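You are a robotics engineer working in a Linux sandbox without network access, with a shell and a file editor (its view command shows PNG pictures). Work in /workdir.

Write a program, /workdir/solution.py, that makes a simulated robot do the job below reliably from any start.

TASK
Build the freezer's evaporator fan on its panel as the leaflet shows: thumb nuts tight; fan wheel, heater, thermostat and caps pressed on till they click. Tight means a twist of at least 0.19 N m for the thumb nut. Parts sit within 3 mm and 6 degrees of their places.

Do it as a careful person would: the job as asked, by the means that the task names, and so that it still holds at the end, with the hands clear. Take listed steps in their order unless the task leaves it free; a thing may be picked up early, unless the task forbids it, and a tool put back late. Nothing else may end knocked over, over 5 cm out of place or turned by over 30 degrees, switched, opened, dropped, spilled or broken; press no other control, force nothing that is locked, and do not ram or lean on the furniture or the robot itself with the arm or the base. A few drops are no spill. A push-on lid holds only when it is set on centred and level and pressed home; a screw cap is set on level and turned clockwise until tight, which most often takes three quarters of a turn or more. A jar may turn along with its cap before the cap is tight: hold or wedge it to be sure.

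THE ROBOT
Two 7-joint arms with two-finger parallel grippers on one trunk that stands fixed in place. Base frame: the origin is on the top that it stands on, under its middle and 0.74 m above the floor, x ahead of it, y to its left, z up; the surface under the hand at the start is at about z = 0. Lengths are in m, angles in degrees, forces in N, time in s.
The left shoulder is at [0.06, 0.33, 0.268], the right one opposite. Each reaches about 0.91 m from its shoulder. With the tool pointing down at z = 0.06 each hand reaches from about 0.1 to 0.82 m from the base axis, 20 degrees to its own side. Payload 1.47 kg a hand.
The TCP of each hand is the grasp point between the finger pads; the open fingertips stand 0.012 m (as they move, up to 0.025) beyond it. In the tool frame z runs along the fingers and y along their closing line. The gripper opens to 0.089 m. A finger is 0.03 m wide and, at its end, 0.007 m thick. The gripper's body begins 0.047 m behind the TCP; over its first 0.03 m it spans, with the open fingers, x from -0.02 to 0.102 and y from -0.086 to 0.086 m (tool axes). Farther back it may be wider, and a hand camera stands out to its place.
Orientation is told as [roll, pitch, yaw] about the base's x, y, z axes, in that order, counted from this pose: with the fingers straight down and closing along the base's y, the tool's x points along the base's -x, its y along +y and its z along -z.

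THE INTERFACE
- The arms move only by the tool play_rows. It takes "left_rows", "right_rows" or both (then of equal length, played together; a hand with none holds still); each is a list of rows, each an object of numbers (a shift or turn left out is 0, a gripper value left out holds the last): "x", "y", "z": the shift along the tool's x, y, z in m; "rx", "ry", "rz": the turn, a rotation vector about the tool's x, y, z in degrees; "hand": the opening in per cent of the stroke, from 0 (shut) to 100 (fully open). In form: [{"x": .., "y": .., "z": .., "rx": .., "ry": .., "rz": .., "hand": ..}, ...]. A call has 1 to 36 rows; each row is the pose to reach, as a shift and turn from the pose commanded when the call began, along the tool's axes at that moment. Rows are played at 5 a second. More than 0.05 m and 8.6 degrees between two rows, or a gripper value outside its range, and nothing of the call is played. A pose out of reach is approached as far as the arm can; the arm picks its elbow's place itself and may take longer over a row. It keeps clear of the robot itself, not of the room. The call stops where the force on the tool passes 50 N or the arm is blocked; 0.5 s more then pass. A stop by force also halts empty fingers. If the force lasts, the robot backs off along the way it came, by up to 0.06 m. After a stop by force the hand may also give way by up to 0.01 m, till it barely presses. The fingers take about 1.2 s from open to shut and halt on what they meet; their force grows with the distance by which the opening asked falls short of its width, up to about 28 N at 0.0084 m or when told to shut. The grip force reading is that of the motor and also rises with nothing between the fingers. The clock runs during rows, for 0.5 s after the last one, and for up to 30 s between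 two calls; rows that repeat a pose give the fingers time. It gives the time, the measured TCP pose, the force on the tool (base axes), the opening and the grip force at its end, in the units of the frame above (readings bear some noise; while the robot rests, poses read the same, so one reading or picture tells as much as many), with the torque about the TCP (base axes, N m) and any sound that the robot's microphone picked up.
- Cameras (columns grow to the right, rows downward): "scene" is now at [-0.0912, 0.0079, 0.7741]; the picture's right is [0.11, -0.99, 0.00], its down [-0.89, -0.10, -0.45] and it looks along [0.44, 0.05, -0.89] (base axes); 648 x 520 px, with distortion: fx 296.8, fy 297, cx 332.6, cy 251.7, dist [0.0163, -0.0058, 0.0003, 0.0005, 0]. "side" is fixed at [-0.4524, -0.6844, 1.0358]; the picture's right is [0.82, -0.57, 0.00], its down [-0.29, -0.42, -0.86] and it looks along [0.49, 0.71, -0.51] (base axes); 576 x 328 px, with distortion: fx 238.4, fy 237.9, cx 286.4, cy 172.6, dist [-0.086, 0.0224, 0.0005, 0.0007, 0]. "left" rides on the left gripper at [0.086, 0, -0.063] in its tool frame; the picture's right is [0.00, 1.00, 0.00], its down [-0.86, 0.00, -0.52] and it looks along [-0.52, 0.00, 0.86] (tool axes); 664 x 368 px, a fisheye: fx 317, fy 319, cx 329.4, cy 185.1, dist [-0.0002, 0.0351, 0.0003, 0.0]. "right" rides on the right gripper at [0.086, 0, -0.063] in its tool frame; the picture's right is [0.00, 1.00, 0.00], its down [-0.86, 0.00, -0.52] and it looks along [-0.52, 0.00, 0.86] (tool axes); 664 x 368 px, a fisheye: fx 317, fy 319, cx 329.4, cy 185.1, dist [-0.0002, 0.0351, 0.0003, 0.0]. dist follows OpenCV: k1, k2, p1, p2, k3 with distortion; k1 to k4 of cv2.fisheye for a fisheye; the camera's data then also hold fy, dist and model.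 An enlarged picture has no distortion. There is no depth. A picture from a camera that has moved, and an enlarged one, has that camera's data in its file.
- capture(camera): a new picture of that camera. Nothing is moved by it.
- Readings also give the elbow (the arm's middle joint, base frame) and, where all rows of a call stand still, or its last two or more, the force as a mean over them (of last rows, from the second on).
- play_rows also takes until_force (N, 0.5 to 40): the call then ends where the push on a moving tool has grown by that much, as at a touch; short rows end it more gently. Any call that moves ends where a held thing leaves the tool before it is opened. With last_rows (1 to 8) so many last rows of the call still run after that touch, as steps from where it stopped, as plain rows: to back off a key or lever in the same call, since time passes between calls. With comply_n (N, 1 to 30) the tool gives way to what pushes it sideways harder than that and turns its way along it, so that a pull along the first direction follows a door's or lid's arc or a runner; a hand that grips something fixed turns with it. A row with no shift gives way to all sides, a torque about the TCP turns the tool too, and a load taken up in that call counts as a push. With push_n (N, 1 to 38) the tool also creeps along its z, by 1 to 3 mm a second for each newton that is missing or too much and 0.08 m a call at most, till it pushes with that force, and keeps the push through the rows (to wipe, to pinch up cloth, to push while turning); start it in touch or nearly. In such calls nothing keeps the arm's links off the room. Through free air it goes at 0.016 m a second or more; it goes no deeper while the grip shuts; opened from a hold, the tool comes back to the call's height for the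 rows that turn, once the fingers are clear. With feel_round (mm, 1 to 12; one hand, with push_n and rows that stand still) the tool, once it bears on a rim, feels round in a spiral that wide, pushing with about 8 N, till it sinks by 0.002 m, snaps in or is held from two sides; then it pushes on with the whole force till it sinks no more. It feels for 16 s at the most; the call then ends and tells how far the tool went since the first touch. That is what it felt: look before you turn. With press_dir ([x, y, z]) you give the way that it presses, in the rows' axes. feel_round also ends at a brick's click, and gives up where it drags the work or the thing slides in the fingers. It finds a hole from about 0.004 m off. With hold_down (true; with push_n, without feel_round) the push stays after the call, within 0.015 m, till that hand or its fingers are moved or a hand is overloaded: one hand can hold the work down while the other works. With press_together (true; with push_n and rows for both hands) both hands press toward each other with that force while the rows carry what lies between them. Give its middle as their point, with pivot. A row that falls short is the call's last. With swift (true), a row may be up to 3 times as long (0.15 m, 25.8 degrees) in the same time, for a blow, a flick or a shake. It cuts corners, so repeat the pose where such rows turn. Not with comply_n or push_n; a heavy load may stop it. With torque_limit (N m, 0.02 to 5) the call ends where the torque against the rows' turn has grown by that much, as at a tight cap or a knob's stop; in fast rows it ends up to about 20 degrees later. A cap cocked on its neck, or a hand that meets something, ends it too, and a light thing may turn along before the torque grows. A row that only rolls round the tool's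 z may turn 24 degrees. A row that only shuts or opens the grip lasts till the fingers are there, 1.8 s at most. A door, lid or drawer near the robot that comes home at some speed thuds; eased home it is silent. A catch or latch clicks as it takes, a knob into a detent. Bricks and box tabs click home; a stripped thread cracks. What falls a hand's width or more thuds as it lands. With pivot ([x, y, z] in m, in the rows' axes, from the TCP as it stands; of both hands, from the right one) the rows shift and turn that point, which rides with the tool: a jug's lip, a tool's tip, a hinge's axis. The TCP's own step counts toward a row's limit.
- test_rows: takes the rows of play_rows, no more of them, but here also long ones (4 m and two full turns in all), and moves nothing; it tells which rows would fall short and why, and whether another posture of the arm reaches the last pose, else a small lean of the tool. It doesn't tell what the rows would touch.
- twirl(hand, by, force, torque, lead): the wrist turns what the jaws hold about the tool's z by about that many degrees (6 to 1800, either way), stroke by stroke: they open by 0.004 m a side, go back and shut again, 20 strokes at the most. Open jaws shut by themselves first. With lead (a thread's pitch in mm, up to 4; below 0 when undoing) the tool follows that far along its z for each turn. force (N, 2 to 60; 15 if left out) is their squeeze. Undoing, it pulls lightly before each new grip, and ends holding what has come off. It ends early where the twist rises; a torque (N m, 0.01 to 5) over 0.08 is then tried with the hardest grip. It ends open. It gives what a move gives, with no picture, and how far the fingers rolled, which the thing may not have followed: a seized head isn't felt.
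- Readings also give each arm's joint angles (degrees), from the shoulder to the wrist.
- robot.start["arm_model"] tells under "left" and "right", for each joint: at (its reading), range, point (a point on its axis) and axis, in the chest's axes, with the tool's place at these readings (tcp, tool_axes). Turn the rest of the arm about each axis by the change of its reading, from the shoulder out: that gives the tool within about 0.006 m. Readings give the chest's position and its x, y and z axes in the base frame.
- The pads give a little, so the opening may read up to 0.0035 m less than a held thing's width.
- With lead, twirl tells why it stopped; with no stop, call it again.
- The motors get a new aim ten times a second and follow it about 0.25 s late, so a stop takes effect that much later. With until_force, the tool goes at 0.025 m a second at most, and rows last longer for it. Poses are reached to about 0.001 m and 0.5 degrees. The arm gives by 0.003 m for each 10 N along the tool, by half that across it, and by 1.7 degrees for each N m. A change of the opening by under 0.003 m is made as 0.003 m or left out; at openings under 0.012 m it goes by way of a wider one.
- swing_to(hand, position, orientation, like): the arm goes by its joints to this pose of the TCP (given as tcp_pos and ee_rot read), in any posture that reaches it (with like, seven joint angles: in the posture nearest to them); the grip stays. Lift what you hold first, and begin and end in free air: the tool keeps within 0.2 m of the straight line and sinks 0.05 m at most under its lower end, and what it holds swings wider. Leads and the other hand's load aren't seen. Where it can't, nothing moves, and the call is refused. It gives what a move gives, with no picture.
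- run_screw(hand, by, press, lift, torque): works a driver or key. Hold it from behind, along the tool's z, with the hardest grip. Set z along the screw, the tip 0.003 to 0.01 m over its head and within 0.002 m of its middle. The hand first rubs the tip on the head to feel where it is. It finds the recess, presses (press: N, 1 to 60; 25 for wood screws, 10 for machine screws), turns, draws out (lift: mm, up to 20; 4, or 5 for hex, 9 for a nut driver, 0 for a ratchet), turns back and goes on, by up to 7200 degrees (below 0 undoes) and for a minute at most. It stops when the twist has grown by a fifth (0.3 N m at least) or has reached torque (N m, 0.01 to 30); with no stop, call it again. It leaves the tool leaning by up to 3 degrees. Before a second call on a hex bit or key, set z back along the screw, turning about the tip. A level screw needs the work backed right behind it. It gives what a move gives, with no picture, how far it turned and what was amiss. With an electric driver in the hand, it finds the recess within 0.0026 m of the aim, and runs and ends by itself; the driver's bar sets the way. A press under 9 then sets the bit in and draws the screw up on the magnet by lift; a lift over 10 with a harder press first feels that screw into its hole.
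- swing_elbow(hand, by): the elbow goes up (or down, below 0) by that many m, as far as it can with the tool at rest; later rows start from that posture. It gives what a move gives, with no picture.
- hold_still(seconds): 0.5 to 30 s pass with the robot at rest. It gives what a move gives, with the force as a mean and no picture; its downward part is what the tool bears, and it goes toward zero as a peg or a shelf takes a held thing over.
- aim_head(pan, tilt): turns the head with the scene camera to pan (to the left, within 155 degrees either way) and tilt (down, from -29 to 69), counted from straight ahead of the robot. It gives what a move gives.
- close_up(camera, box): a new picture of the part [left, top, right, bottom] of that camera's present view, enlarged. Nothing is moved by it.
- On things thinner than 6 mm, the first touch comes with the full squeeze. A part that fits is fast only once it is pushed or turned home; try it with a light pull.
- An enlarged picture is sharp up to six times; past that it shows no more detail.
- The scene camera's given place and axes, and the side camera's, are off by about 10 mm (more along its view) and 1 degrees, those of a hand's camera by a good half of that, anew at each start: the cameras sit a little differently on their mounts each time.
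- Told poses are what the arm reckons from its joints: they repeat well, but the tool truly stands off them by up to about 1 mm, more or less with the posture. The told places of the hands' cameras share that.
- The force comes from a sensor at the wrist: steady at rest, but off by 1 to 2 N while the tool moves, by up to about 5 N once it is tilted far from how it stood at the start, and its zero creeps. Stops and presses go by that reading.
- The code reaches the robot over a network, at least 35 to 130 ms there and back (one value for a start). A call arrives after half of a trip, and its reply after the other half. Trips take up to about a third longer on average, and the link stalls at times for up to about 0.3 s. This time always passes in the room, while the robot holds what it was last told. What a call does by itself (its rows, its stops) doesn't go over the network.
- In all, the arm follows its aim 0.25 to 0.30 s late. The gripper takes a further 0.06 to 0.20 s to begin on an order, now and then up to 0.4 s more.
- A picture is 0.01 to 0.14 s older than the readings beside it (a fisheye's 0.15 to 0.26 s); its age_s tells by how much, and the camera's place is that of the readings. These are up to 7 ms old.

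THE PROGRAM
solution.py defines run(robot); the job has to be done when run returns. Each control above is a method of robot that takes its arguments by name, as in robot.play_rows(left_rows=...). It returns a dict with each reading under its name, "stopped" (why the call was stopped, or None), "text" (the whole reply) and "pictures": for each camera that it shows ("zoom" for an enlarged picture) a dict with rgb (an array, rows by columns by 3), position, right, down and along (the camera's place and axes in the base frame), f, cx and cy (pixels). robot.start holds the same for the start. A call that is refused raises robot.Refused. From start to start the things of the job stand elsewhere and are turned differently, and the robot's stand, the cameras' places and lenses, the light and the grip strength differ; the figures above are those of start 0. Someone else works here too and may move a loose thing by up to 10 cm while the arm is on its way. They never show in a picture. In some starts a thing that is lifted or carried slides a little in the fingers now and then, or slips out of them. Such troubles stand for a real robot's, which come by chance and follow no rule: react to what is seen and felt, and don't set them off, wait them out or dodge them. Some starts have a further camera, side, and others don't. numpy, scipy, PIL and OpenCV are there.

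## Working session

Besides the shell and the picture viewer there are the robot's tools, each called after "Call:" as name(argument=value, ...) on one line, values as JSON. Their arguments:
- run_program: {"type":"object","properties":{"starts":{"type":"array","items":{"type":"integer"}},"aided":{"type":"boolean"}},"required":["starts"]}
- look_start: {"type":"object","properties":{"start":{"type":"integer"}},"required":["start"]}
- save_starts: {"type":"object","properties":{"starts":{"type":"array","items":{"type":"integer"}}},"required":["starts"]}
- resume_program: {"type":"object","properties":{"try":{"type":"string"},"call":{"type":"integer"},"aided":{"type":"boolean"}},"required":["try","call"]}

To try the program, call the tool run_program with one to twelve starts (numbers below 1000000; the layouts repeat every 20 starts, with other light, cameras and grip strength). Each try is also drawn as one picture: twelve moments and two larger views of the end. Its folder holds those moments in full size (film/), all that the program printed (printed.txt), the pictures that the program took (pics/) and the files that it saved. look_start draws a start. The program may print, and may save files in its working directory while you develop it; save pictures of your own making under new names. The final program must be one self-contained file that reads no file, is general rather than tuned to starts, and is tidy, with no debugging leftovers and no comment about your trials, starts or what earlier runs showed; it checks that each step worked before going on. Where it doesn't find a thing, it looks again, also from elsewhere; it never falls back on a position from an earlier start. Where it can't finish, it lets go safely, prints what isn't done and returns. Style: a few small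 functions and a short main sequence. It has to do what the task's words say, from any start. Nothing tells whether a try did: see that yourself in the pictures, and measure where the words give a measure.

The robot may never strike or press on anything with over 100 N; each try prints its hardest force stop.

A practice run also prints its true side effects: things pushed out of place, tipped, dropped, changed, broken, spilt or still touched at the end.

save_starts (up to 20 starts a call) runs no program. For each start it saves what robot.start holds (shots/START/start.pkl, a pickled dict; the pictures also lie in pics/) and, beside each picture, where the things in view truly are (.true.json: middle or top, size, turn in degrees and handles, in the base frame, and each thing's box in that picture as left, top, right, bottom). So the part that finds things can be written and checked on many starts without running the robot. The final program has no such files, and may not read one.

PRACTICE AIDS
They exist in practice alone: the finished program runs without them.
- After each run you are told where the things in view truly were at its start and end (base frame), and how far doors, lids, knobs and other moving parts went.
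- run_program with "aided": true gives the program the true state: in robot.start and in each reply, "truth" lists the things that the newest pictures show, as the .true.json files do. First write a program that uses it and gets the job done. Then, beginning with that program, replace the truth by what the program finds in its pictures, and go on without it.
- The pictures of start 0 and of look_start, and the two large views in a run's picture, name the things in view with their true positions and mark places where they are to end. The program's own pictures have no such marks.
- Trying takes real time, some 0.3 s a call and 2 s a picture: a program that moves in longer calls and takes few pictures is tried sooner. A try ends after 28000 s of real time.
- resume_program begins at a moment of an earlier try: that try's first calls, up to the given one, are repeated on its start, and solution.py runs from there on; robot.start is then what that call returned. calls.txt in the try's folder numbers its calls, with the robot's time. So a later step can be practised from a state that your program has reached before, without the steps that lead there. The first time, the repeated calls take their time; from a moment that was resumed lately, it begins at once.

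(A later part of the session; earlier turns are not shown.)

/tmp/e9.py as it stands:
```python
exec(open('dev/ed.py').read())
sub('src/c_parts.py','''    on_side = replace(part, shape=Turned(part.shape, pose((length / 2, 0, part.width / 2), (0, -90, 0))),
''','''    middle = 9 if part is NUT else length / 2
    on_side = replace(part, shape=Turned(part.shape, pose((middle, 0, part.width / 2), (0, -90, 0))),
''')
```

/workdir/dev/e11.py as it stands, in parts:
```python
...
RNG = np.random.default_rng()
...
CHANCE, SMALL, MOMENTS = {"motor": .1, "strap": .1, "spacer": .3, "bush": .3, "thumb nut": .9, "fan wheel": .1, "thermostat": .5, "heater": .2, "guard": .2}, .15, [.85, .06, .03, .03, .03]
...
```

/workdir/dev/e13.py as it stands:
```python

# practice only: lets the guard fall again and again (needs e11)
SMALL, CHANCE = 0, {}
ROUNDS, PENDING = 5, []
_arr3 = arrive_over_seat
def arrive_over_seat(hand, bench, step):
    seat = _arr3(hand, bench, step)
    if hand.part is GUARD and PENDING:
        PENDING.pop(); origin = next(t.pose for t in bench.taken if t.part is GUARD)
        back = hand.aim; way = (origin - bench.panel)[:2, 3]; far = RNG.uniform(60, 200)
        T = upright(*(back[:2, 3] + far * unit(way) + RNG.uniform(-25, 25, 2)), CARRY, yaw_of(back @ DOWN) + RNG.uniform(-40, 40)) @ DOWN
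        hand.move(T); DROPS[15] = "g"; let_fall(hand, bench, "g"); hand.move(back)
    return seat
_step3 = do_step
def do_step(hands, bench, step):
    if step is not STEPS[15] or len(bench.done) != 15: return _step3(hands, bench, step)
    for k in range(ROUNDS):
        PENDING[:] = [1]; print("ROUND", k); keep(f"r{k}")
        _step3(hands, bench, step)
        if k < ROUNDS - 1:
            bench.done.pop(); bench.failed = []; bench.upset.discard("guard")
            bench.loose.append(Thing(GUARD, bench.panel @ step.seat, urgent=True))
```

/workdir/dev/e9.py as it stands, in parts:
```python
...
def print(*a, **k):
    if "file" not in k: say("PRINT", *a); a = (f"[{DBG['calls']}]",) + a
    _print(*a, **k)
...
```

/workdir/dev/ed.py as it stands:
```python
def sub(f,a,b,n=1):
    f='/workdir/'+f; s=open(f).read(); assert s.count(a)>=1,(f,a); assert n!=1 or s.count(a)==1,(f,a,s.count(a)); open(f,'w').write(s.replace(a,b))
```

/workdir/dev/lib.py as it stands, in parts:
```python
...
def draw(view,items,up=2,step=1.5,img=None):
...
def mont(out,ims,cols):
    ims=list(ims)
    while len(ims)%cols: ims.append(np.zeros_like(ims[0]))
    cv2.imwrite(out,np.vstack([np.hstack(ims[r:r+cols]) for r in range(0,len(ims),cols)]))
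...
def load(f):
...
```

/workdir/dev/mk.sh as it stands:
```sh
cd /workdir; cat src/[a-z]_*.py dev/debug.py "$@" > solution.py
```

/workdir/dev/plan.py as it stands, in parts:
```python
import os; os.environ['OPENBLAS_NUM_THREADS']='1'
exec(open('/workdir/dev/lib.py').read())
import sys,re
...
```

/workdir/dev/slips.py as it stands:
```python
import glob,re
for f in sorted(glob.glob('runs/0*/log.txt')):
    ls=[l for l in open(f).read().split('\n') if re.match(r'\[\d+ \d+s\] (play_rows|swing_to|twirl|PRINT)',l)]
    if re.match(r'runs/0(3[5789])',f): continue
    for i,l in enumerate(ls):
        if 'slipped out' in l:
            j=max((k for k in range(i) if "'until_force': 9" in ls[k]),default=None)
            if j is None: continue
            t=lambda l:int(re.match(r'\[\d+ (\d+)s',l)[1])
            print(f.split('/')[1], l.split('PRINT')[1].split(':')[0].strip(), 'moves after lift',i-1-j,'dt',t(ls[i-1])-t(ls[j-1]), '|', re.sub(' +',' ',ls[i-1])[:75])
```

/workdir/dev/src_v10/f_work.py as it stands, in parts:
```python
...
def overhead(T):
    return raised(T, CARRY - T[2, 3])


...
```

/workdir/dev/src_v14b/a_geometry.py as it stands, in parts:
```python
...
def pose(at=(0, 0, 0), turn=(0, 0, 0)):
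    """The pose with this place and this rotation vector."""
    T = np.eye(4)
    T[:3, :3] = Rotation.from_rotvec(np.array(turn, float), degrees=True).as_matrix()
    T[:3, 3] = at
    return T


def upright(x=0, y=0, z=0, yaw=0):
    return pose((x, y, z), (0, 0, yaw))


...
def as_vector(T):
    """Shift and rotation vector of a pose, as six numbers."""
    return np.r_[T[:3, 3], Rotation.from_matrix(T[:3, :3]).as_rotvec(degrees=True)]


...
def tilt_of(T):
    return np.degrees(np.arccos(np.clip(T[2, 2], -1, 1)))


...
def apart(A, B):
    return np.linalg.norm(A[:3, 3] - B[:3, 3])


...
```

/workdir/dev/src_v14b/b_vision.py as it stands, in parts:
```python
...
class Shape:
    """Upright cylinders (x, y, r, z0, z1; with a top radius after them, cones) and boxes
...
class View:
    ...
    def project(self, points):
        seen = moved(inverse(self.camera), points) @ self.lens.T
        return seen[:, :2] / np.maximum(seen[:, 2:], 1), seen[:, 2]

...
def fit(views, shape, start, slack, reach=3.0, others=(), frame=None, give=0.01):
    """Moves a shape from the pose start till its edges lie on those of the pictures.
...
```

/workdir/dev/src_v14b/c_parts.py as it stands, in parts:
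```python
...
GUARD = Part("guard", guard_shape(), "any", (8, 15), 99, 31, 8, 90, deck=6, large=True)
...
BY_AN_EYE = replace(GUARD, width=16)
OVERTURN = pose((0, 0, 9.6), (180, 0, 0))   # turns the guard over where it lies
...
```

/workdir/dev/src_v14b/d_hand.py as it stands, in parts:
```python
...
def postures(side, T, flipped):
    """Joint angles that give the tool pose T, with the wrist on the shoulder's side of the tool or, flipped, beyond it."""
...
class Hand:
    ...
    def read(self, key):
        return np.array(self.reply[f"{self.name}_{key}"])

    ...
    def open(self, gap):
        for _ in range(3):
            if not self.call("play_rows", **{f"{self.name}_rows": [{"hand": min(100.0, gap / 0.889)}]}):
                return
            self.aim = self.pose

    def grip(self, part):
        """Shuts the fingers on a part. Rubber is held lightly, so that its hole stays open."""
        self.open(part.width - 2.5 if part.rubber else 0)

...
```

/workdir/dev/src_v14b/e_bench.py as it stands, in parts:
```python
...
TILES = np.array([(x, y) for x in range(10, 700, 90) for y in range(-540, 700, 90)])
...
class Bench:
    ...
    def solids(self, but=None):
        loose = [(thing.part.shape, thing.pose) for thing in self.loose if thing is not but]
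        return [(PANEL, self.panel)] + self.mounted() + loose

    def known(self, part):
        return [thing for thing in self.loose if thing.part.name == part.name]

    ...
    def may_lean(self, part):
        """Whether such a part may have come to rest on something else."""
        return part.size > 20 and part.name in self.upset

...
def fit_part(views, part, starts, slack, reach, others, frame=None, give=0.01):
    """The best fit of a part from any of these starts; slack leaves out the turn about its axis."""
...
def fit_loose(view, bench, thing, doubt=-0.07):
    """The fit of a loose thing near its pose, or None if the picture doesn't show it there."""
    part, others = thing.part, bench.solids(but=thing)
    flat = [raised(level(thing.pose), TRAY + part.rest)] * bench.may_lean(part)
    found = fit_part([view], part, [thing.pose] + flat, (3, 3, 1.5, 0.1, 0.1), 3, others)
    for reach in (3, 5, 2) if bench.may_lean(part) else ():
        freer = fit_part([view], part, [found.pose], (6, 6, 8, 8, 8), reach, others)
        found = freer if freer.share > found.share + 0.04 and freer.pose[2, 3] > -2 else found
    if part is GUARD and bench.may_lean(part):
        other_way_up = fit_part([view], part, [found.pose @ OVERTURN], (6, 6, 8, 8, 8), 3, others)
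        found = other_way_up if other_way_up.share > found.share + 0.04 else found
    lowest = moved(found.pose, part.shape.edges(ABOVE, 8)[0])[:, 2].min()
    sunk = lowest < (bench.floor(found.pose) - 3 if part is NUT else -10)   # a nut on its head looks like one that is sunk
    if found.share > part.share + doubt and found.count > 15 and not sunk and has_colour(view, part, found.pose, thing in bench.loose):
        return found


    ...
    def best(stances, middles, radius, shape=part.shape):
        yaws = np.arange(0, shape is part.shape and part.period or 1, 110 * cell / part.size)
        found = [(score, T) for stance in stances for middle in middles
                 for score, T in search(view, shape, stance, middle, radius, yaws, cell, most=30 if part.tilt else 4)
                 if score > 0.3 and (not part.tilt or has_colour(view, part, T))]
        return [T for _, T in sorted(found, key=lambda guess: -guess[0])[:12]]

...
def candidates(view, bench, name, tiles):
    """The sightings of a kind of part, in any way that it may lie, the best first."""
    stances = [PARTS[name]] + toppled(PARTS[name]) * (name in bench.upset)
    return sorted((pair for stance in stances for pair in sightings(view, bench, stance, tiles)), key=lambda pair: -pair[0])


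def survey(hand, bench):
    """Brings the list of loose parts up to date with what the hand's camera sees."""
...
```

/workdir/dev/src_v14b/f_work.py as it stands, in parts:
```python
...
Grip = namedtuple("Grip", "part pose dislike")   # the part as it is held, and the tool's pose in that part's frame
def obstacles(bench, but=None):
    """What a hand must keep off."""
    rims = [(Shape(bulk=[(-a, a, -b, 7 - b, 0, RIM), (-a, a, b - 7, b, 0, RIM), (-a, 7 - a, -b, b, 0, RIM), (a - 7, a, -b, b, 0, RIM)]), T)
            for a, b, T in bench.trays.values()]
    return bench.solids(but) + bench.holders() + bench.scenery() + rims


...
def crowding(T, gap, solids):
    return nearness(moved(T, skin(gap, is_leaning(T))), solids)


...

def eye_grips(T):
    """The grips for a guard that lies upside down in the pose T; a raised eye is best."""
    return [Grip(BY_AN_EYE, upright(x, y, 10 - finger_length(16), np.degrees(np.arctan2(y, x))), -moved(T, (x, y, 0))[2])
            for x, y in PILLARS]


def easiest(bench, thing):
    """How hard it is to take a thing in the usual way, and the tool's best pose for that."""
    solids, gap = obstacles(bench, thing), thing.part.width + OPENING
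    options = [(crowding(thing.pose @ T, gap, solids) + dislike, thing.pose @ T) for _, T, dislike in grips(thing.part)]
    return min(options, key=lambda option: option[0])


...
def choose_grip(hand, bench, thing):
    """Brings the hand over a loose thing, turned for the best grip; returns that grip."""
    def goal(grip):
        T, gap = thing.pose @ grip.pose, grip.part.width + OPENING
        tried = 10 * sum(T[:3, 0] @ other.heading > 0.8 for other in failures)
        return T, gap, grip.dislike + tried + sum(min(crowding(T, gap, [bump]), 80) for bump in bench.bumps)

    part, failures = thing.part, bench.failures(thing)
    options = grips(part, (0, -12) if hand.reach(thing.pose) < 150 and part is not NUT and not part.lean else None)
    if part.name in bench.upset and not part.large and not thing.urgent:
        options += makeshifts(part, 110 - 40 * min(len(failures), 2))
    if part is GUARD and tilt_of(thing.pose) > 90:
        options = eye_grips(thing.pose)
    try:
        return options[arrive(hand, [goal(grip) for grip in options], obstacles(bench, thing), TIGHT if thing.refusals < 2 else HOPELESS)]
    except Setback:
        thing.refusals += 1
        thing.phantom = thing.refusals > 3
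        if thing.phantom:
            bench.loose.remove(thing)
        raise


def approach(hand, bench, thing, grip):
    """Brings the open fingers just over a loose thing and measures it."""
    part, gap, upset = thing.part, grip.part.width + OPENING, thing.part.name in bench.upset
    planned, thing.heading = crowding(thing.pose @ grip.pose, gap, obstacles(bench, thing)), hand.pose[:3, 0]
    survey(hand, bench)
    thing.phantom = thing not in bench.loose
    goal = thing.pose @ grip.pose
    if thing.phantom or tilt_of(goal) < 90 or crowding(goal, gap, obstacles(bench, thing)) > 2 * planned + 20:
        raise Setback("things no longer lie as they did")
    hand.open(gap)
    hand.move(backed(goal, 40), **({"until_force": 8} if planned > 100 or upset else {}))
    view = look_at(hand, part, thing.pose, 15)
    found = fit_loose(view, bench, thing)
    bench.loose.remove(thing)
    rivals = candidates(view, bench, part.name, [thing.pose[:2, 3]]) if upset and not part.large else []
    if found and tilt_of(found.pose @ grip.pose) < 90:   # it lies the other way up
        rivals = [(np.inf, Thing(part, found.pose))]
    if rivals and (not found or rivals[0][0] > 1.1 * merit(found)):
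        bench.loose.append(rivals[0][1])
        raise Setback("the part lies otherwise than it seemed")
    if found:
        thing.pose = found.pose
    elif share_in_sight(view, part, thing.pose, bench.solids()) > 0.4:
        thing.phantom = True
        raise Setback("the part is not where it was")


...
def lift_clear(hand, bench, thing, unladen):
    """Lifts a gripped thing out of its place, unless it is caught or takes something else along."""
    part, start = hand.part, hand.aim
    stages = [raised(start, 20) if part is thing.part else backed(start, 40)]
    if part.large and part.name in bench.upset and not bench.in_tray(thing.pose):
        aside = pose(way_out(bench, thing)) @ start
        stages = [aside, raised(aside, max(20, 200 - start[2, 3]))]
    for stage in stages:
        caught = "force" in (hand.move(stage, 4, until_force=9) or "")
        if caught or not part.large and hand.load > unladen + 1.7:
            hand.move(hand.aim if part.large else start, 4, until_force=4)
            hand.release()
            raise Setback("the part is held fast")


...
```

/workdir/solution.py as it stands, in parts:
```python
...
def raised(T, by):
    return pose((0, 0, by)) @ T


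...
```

View /workdir/viz/a.png

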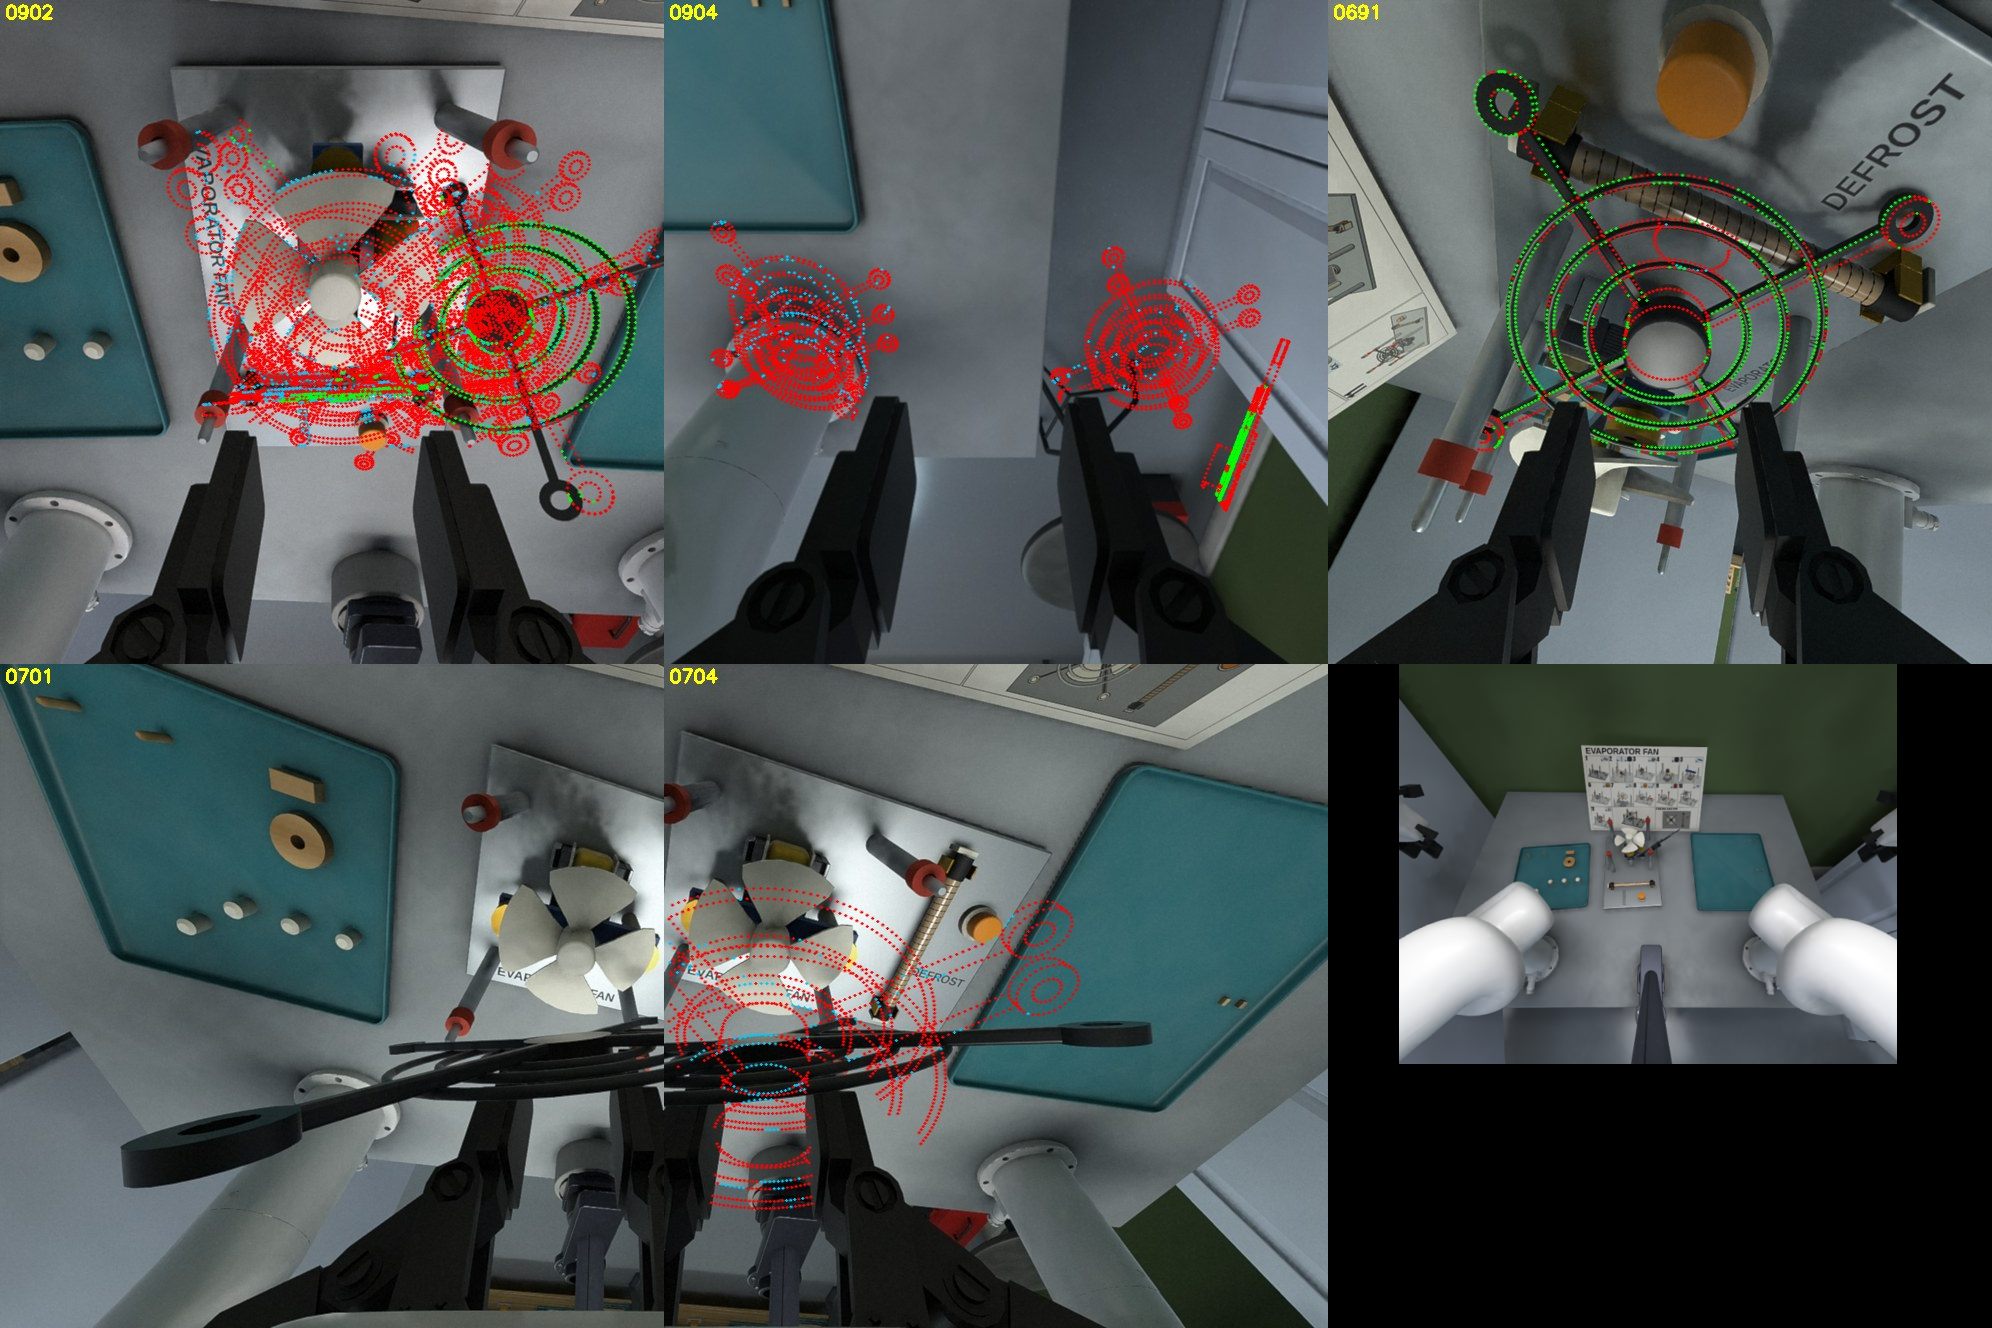

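```bash
cd /workdir; cat > /tmp/h4.py <<'EOF'
exec(open('/workdir/dev/lib.py').read())
import sys,re
from multiprocessing import Pool
SOLID=replace(GUARD,shape=Shape(GUARD.shape.cones,circles=GUARD.shape.circles,rods=GUARD.shape.rods))
jobs=[]
for s in (8,28,5,12):
    tilt=None
    for l in open(f'/workdir/runs/057_start{s}/log.txt'):
        m=re.match(r'\[(\d+) \d+s\] TRUTH \[.*\]/(\d+)',l)
        if m and int(m[1])>560 and not (s==5 and int(m[1])>900): jobs+=[(s,int(m[1]),int(m[2])),(s,int(m[1])+3,int(m[2]))]
def job(j):
    s,c,tilt=j; f=f'/workdir/runs/057_start{s}/v{c:04d}.pkl'
    if not os.path.exists(f): return
    v=load(f); b=v.bench
    if not b.known(GUARD) or v.held: return
    t=b.known(GUARD)[0]; o=b.solids(but=t); T=t.pose if (tilt_of(t.pose)>90)==(tilt>90) else t.pose@OVERTURN
    out=[]
    for S in (T,T@OVERTURN):
        fs=[]
        for reach in (3,5,2): fs.append(fit_part([v],GUARD,[S],(6,6,8,8,8),reach,o)); S=fs[-1].pose
        a=max(fs,key=lambda f:f.share); k=fit([v],SOLID.shape,a.pose,(.01,)*6,.3,o)
        out.append((fs[0].share,a.share,k.share))
    return s,c,tilt,round(apart(v.camera,T)),np.array(out[0]),np.array(out[0])-out[1]
with Pool(6) as p:
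    for r in p.map(job,sorted(set(jobs))):
        if r: print(*r)
EOF
nproc; time python3 /tmp/h4.py
```

```text
2
5 644 179 333 [0.75 0.75 0.6 ] [0.12 0.11 0.27]
5 647 179 205 [0.7  0.7  0.78] [0.24 0.23 0.42]
5 670 0 347 [0.7  0.7  0.57] [0.09 0.04 0.1 ]
5 673 0 309 [0.76 0.76 0.67] [0.02 0.02 0.06]
5 676 0 153 [0.74 0.74 0.69] [0.23 0.21 0.25]
5 728 7 301 [0.81 0.81 0.68] [0.04 0.03 0.09]
5 731 7 158 [0.81 0.81 0.72] [0.24 0.23 0.53]
5 784 7 297 [0.8 0.8 0.7] [0.04 0.04 0.11]
5 787 7 154 [0.83 0.83 0.72] [0.22 0.22 0.56]
5 841 7 297 [0.74 0.74 0.58] [0.04 0.04 0.1 ]
5 844 7 153 [0.8  0.8  0.72] [0.23 0.23 0.53]
8 688 35 249 [0.78 0.78 0.69] [0.07 0.07 0.19]
8 691 35 172 [0.75 0.75 0.68] [0.25 0.19 0.21]
8 715 7 316 [0.8  0.8  0.68] [0.06 0.06 0.17]
8 718 7 165 [0.82 0.82 0.8 ] [0.29 0.29 0.5 ]
8 770 9 285 [0.82 0.82 0.76] [0.11 0.1  0.23]
8 773 9 154 [0.84 0.84 0.81] [0.24 0.24 0.59]
8 826 11 300 [0.86 0.86 0.79] [0.21 0.19 0.38]
8 829 11 168 [0.87 0.87 0.72] [0.17 0.17 0.49]
8 835 11 300 [0.86 0.86 0.77] [0.19 0.19 0.36]
8 838 11 169 [0.86 0.86 0.71] [0.18 0.18 0.48]
8 845 11 290 [0.83 0.83 0.73] [0.11 0.11 0.27]
8 848 11 160 [0.83 0.83 0.69] [0.21 0.21 0.54]
8 901 3 291 [0.83 0.83 0.75] [0.08 0.08 0.17]
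8 904 3 165 [0.85 0.85 0.75] [0.25 0.23 0.58]
8 957 0 279 [0.85 0.85 0.78] [0.13 0.14 0.28]
8 960 0 153 [0.86 0.86 0.77] [0.2  0.19 0.55]
12 587 13 303 [0.8  0.8  0.74] [0.07 0.07 0.15]
12 590 13 175 [0.75 0.75 0.74] [0.21 0.2  0.45]
12 644 5 325 [0.75 0.75 0.62] [0.08 0.06 0.14]
12 647 5 174 [0.82 0.82 0.74] [0.22 0.22 0.47]
12 700 35 221 [0.83 0.84 0.8 ] [0.19 0.19 0.45]
12 703 35 157 [0.82 0.82 0.74] [0.24 0.24 0.55]
12 756 45 256 [0.84 0.84 0.79] [0.19 0.19 0.45]
12 759 45 189 [0.84 0.84 0.77] [0.2  0.2  0.43]
12 821 12 289 [0.83 0.83 0.74] [0.16 0.16 0.37]
12 824 12 156 [0.84 0.84 0.72] [0.24 0.24 0.53]
28 701 13 299 [0.81 0.81 0.74] [0.15 0.14 0.32]
28 704 13 164 [0.82 0.82 0.74] [0.23 0.23 0.52]
28 756 2 285 [0.83 0.83 0.71] [0.11 0.1  0.24]
28 759 2 157 [0.81 0.81 0.74] [0.22 0.22 0.5 ]
28 811 3 324 [0.71 0.71 0.63] [0.14 0.13 0.33]
28 814 3 286 [0.8  0.8  0.73] [0.09 0.07 0.17]
28 817 3 157 [0.81 0.81 0.75] [0.22 0.2  0.49]
28 869 13 293 [0.86 0.86 0.76] [0.18 0.16 0.34]
28 872 13 160 [0.85 0.85 0.75] [0.2  0.2  0.51]
28 924 179 317 [0.73 0.73 0.67] [0.15 0.15 0.35]
28 927 179 207 [0.76 0.76 0.79] [0.28 0.28 0.5 ]
28 954 0 307 [0.71 0.72 0.59] [-0.04 -0.05 -0.05]
28 958 0 351 [0.77 0.77 0.75] [0.13 0.13 0.32]
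28 962 0 307 [0.72 0.73 0.64] [ 0.03 -0.03  0.01]
28 965 0 150 [0.8  0.8  0.67] [0.26 0.25 0.39]
real	0m27.735s
user	0m52.239s
sys	0m0.655s
```

```bash
cd /workdir; python3 - <<'EOF'
exec(open('/workdir/dev/ed.py').read())
sub('src/e_bench.py','other_way_up.share > found.share + 0.04','other_way_up.share > found.share + 0.08')
s=open('src/f_work.py').read()
a=s.index('def eye_grips'); b=s.index('def easiest')
s=s[:a]+'''def eye_grips(T):
    """The grips by an eye for a guard that has fallen into the pose T; a raised eye and an upright tool are best."""
    poses = [upright(x, y, 2, np.degrees(np.arctan2(y, x))) @ pose(turn=(0, -pitch, 0)) @ upright(z=-17)
             for x, y in PILLARS for pitch in range(0, 181, 15)]
    return [Grip(BY_AN_EYE, G, 300 + 2 * (180 - tilt_of(T @ G)) - (T @ G)[2, 3]) for G in poses if tilt_of(T @ G) > 130]


'''+s[b:]
open('src/f_work.py','w').write(s)
sub('src/f_work.py','''    if part is GUARD and tilt_of(thing.pose) > 90:
        options = eye_grips(thing.pose)
''','''    if part is GUARD and bench.may_lean(part):
        options = options * bool(tilt_of(thing.pose) < 90) + eye_grips(thing.pose)
''')
sub('src/f_work.py','''    planned, thing.heading = crowding(thing.pose @ grip.pose, gap, obstacles(bench, thing)), hand.pose[:3, 0]
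    survey(hand, bench)
    thing.phantom = thing not in bench.loose
    goal = thing.pose @ grip.pose
    if thing.phantom or tilt_of(goal) < 90 or crowding''','''    planned, top = crowding(thing.pose @ grip.pose, gap, obstacles(bench, thing)), thing.pose[:3, 2]
    survey(hand, bench)
    thing.phantom, thing.heading, goal = thing not in bench.loose, hand.pose[:3, 0], thing.pose @ grip.pose
    if thing.phantom or thing.pose[:3, 2] @ top < 0 or crowding''')
sub('src/f_work.py','if found and tilt_of(found.pose @ grip.pose) < 90:','if found and found.pose[:3, 2] @ top < 0:')
EOF
cat > /tmp/h5.py <<'EOF'
exec(open('/workdir/dev/lib.py').read())
v=load('/workdir/runs/057_start5/v0902.pkl'); b=v.bench; b.failed=[]; b.loose=[t for t in b.loose if t.part is not GUARD]
pixels = v.project(np.c_[TILES, np.zeros(len(TILES))])[0] / v.rgb.shape[1::-1]
tiles=TILES[(np.abs(pixels - 0.5) < 0.6).all(1) & (np.hypot(*(TILES - v.tool[:2,3]).T) < 230)]
cs=candidates(v,b,'guard',tiles)
for s,t in cs: print(round(s),as_vector(t.pose),round(tilt_of(t.pose)))
t=cs[0][1]; sol=obstacles(b,t)
for g in eye_grips(t.pose):
    T=t.pose@g.pose; print(np.round(T[:3,3]),round(180-tilt_of(T)),round(g.dislike),round(crowding(T,25,sol)),[len(postures(s,T,False)) for s in (1,-1)])
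mont('/workdir/viz/a.png',[draw(v,[(GUARD.shape,t.pose)],1)],1)
EOF
python3 /tmp/h5.py
```

```text
468 [397.67  -9.19  99.52 124.01  90.69 -92.15] 118
231 [391.   -14.22  95.1   -9.68  63.5   50.37] 62
230 [390.99 -14.22  95.09 -22.24  58.58  28.85] 62
228 [390.98 -14.25  95.07 -16.76  60.97  38.54] 62
[363. -15. 189.] 47 205 2010 [2, 2]
[360. -17. 192.] 33 174 2 [2, 1]
[356. -19. 193.] 19 144 2 [2, 2]
[353. -21. 194.] 9 123 2 [2, 2]
[349. -23. 194.] 16 138 2 [2, 1]
[346. -26. 192.] 30 167 2 [2, 1]
[343. -28. 190.] 44 199 1 [2, 1]
```

View /workdir/viz/a.png

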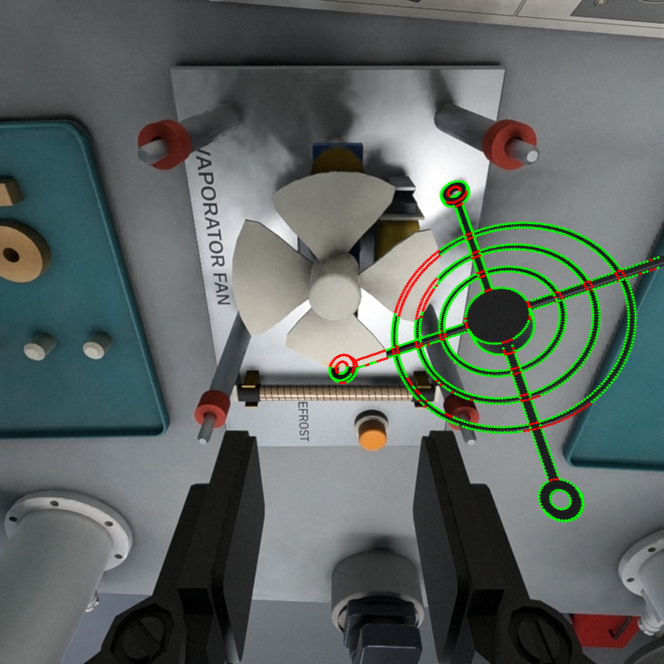

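```bash
cd /workdir; python3 - <<'EOF'
exec(open('/workdir/dev/ed.py').read())
sub('src/f_work.py','stages = [aside, raised(aside, max(20, 200 - start[2, 3]))]','stages = [aside, hand.overhead(aside)]')
EOF
for r in 049 050 052 057; do for d in runs/${r}_*; do echo $d $(stat -c %y $d/printed.txt | cut -c12-19) $(stat -c %y $d/solution.py | cut -c12-19) $(tail -1 $d/calls.txt) $(tail -1 $d/log.txt 2>/dev/null); done; done
```

```text
runs/049_start18 15:07:31 14:33:45 955 2102.3 s swing_to [958 2102s] END cpu 416
runs/049_start19 15:17:58 14:33:45 892 2366.8 s close_up [906 2361s] END cpu 971
runs/049_start20 15:08:35 14:33:46 947 2047.6 s swing_to [947 2048s] END cpu 502
runs/049_start21 15:00:25 14:33:45 832 1755.3 s swing_to [834 1755s] END cpu 282
runs/049_start22 15:33:28 14:33:57 1262 3372.6 s swing_to [1262 3373s] END cpu 1404
runs/049_start23 14:49:13 14:33:57 312 723.3 s swing_to [312 723s] END cpu 279
runs/049_start24 14:56:44 14:33:56 381 1010.4 s swing_to [382 1010s] END cpu 465
runs/049_start25 15:11:22 14:33:56 1012 2222.8 s swing_to [1012 2223s] END cpu 518
runs/050_start26 16:17:27 15:47:01 800 1668.0 s swing_to [800 1668s] END cpu 308
runs/050_start27 16:19:13 15:47:03 849 1682.5 s swing_to [849 1682s] END cpu 416
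runs/050_start28 16:47:01 15:46:42 969 2942.2 s swing_to [970 2942s] END cpu 1387
runs/050_start29 16:24:44 15:47:02 1008 2117.8 s swing_to [1008 2118s] END cpu 433
runs/050_start30 16:21:31 15:47:03 874 1944.0 s swing_to [874 1944s] END cpu 393
runs/050_start31 16:23:31 15:46:42 956 2056.8 s swing_to [956 2057s] END cpu 404
runs/050_start32 16:21:17 15:46:42 926 1898.4 s swing_to [926 1898s] END cpu 370
runs/050_start33 16:18:59 15:46:42 882 1803.5 s swing_to [882 1804s] END cpu 341
runs/052_start84 17:43:17 17:11:41 797 1476.9 s swing_to
runs/052_start85 17:42:35 17:11:43 761 1424.8 s swing_to
runs/052_start86 17:42:23 17:11:36 710 1399.4 s swing_to
runs/052_start87 17:44:29 17:12:02 791 1471.5 s swing_to
runs/052_start88 18:14:20 17:11:17 1015 2937.6 s swing_to
runs/052_start89 17:44:23 17:11:17 811 1517.3 s swing_to
runs/052_start90 17:45:18 17:11:17 756 1478.5 s swing_to
runs/052_start91 17:44:44 17:12:05 736 1406.5 s swing_to
runs/052_start92 17:43:56 17:11:58 740 1414.7 s swing_to
runs/052_start93 17:42:51 17:12:03 742 1399.0 s swing_to
runs/052_start94 17:42:58 17:11:14 762 1458.5 s swing_to
runs/052_start95 17:44:03 17:11:42 758 1499.3 s swing_to
runs/057_start12 19:34:16 19:05:25 978 1857.2 s swing_to [978 1857s] END cpu 430
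runs/057_start28 19:37:38 19:05:25 1121 2261.6 s swing_to [1121 2262s] END cpu 465
runs/057_start5 19:59:17 19:05:26 1005 3174.4 s swing_to [1006 3174s] END cpu 1612
runs/057_start8 19:40:18 19:05:26 1115 2339.7 s swing_to [1115 2340s] END cpu 562
```

```bash
cd /workdir; python3 dev/slips.py | grep -v "^04[3-9]\|^05[0-7]" | cut -c1-130; for s in 8 28; do grep -n -B6 "slipped out" runs/057_start$s/log.txt | grep -v "fit \|SEEN\|TRUTH" | head -$((s==8?14:7)) | sed 's/  */ /g' | cut -c1-150; done
```

```text
027_start1 grommet moves after lift 3 dt 18 | [685 1374s] play_rows right [261.5 119.3 245.1] [-0.1, 0.0, -107.3] F [0.1,
027_start1 guard moves after lift 1 dt 5 | [746 1469s] play_rows right [ 426.5 -239.3 242.8] [0.0, 0.2, -165.4] F [-0.
027_start2 bush moves after lift 3 dt 16 | [203 313s] play_rows left [286.9 38.1 245.2] [0.2, 0.1, 165.0] F [-0.2, 0.1
027_start2 bush moves after lift 3 dt 15 | [237 371s] play_rows left [287. 38.2 245.4] [0.0, -0.1, 165.4] F [0.0, -0.1
027_start2 bush moves after lift 3 dt 16 | [271 429s] play_rows left [287.1 37.7 244.9] [0.1, 0.0, 165.2] F [0.2, -0.2
027_start2 bush moves after lift 3 dt 16 | [305 487s] play_rows left [287. 37.8 244.9] [-0.1, -0.1, 165.2] F [-0.3, 0.
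027_start2 bush moves after lift 3 dt 15 | [339 544s] play_rows left [287.3 38.2 244.6] [0.0, -0.1, 165.4] F [0.1, -0.
027_start2 bush moves after lift 3 dt 15 | [373 602s] play_rows left [286.8 38.1 244.9] [0.1, 0.0, 165.8] F [-0.1, -0.
027_start2 bush moves after lift 3 dt 16 | [407 660s] play_rows left [286.9 37.6 244.8] [0.0, 0.0, 165.2] F [-0.4, -0.
027_start2 bush moves after lift 3 dt 15 | [441 717s] play_rows left [286.5 38.7 245.3] [0.1, -0.3, 165.4] F [-0.4, 0.
029_start19 thumb nut moves after lift 1 dt 4 | [231 395s] play_rows left [274.3 549.2 242.3] [0.1, 0.1, -84.9] F [-0.2, -0
029_start19 grommet moves after lift 24 dt 83 | [712 1376s] play_rows right [255.2 101.7 167.2] [0.0, 0.1, -31.6] F [0.6, 0
029_start27 motor moves after lift 1 dt 3 | [137 254s] play_rows left [358.4 306.6 244.9] [-0.3, 0.1, 96.3] F [-0.5, -0
034_start25 grommet moves after lift 8 dt 24 | [594 1219s] play_rows right [351.9 5. 245.1] [0.2, 0.0, 149.0] F [0.0, -0.1
034_start25 grommet moves after lift 8 dt 24 | [654 1321s] play_rows right [351.6 5.5 245.3] [0.1, 0.3, 148.8] F [-0.2, 0.
034_start32 grommet moves after lift 3 dt 14 | [553 1146s] play_rows right [360.2 27.2 244.3] [-0.2, -0.5, 173.0] F [0.8, 
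036_start41 thumb nut moves after lift 1 dt 5 | [295 667s] play_rows left [316.5 442.5 234.1] [0.2, 0.0, -89.9] F [-0.3, -0
040_start60 guard moves after lift 1 dt 5 | [582 1211s] play_rows right [ 426.4 -240.1 244.1] [-0.1, 0.1, -179.8] F [0.
040_start63 thumb nut moves after lift 1 dt 5 | [234 404s] play_rows left [254. 421.8 205.7] [0.1, -0.1, -74.9] F [-0.3, -0
040_start67 thumb nut moves after lift 1 dt 5 | [319 721s] play_rows left [210. 428.9 186.2] [0.2, -0.1, 0.3] F [-0.2, -0.4
040_start68 thermostat moves after lift 4 dt 12 | [368 911s] play_rows right {'until_force': 6} [386.5 -91.5 60. ] [0.3, 0.4,
042_start76 spacer moves after lift 7 dt 22 | [48 126s] play_rows left {'until_force': 6} [415.1 40.5 105.7] [0.1, -0.3, 
042_start79 spacer moves after lift 9 dt 28 | [80 184s] play_rows left [282.8 163.3 104.3] [0.2, -0.5, 88.5] F [0.2, 0.2,
042_start79 thumb nut moves after lift 1 dt 4 | [246 449s] play_rows left [273.3 547.9 205.4] [0.1, 0.3, -90.0] F [0.1, -0.
042_start79 guard moves after lift 2 dt 8 | [783 1564s] swing_to right [320.4 160.1 246.4] [-0.3, -0.1, -164.2] F [0.0,
321-[289 675s] play_rows left {'until_force': 6} [329.3 458.7 31.3] [-0.1, -0.2, 90.2] F [-0.4, -0.4, 0.0] gap 35.9 
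322-[290 677s] play_rows left [329.3 458.7 31.4] [-0.1, -0.2, 90.2] F [-0.3, -0.3, 0.3] gap 25.2 
324-[292 680s] play_rows left {'until_force': 9} [329.3 458.4 51.8] [-0.1, -0.2, 90.2] F [-0.2, -0.5, -0.4] gap 25.2 
325-[293 681s] play_rows left [329. 458.8 224.7] [-0.3, -0.3, 90.2] F [-0.4, -0.3, -0.4] gap 0.0 stopped in row 5 (left hand): the held thing left the
326-[294 683s] play_rows left [329.2 459. 224.7] [-0.3, -0.3, 90.2] F [-0.1, -0.3, 0.0] gap 31.9 
327:[294 683s] PRINT thumb nut: the part slipped out of the fingers
--
360-[322 770s] play_rows left {'until_force': 6} [389.8 401.4 32.3] [0.0, -20.3, -58.4] F [-0.3, -0.3, -0.5] gap 34.4 
361-[323 772s] play_rows left [390.1 401.7 32.6] [0.0, -20.2, -58.4] F [-0.6, -0.5, 2.1] gap 23.5 
362-[324 774s] play_rows left {'until_force': 9} [389.8 402. 52.3] [0.0, -20.3, -58.4] F [-0.1, -0.6, -0.4] gap 0.0 stopped in row 7 (left hand): the 
363-[325 775s] play_rows left [389.8 402. 52.3] [0.0, -20.3, -58.4] F [-0.1, -0.5, -0.4] gap 31.9 
364-[326 777s] play_rows left [386.1 408.9 73.2] [0.1, -20.3, -58.4] F [0.0, -0.6, -0.5] gap 31.9 
365:[326 777s] PRINT thumb nut: the part slipped out of the fingers
--
174-[163 290s] swing_to left [372.9 82. 245.1] [-0.8, -0.2, 109.3] F [0.1, 0.0, -0.1] gap 21.8 [ 34 -14 4 129 0 65 -32]
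175-[164 290s] CROWD 9 dislike 5 lean 1
178-[167 298s] play_rows left [372.9 81.9 245. ] [-0.8, -0.2, 109.2] F [0.0, -0.2, -0.1] gap 0.0 
179-[168 300s] play_rows left [372.9 81.9 245. ] [-0.8, -0.2, 109.3] F [0.1, -0.2, -0.1] gap 30.0 
180:[168 300s] PRINT bush: the part slipped out of the fingers
--
753-[692 1470s] play_rows right [364.1 -23.7 245.7] [0.0, -0.1, -80.7] F [0.0, 1.1, -0.5] gap 30.8 
```

```bash
cd /workdir; python3 - <<'EOF'
exec(open('/workdir/dev/ed.py').read())
sub('dev/e13.py','SMALL, CHANCE = 0, {}\nROUNDS, PENDING = 5, []','''SMALL, CHANCE, MOMENTS = .03, {"motor": .3, "strap": .3, "spacer": .1, "bush": .4, "thumb nut": .4, "fan wheel": .25, "thermostat": .15, "heater": .15, "guard": 0, "grommet": .25}, [.4, .45, .1, .03, .02]
ROUNDS, PENDING, BEGAN = 2, [], time.time()
_survey4 = survey
def survey(hand, bench):
    if time.time() - BEGAN > 48 * 60: raise RuntimeError("time is up")
    _survey4(hand, bench)''')
sub('dev/e13.py','far = RNG.uniform(60, 200)','far = RNG.uniform(35, 110)')
EOF
sh dev/mk.sh dev/e9.py dev/e11.py dev/e13.py; python3 -c "import ast;ast.parse(open('solution.py').read())"; rm -rf dev/src_v14c; cp -r src dev/src_v14c
```

```text
(no output)
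```

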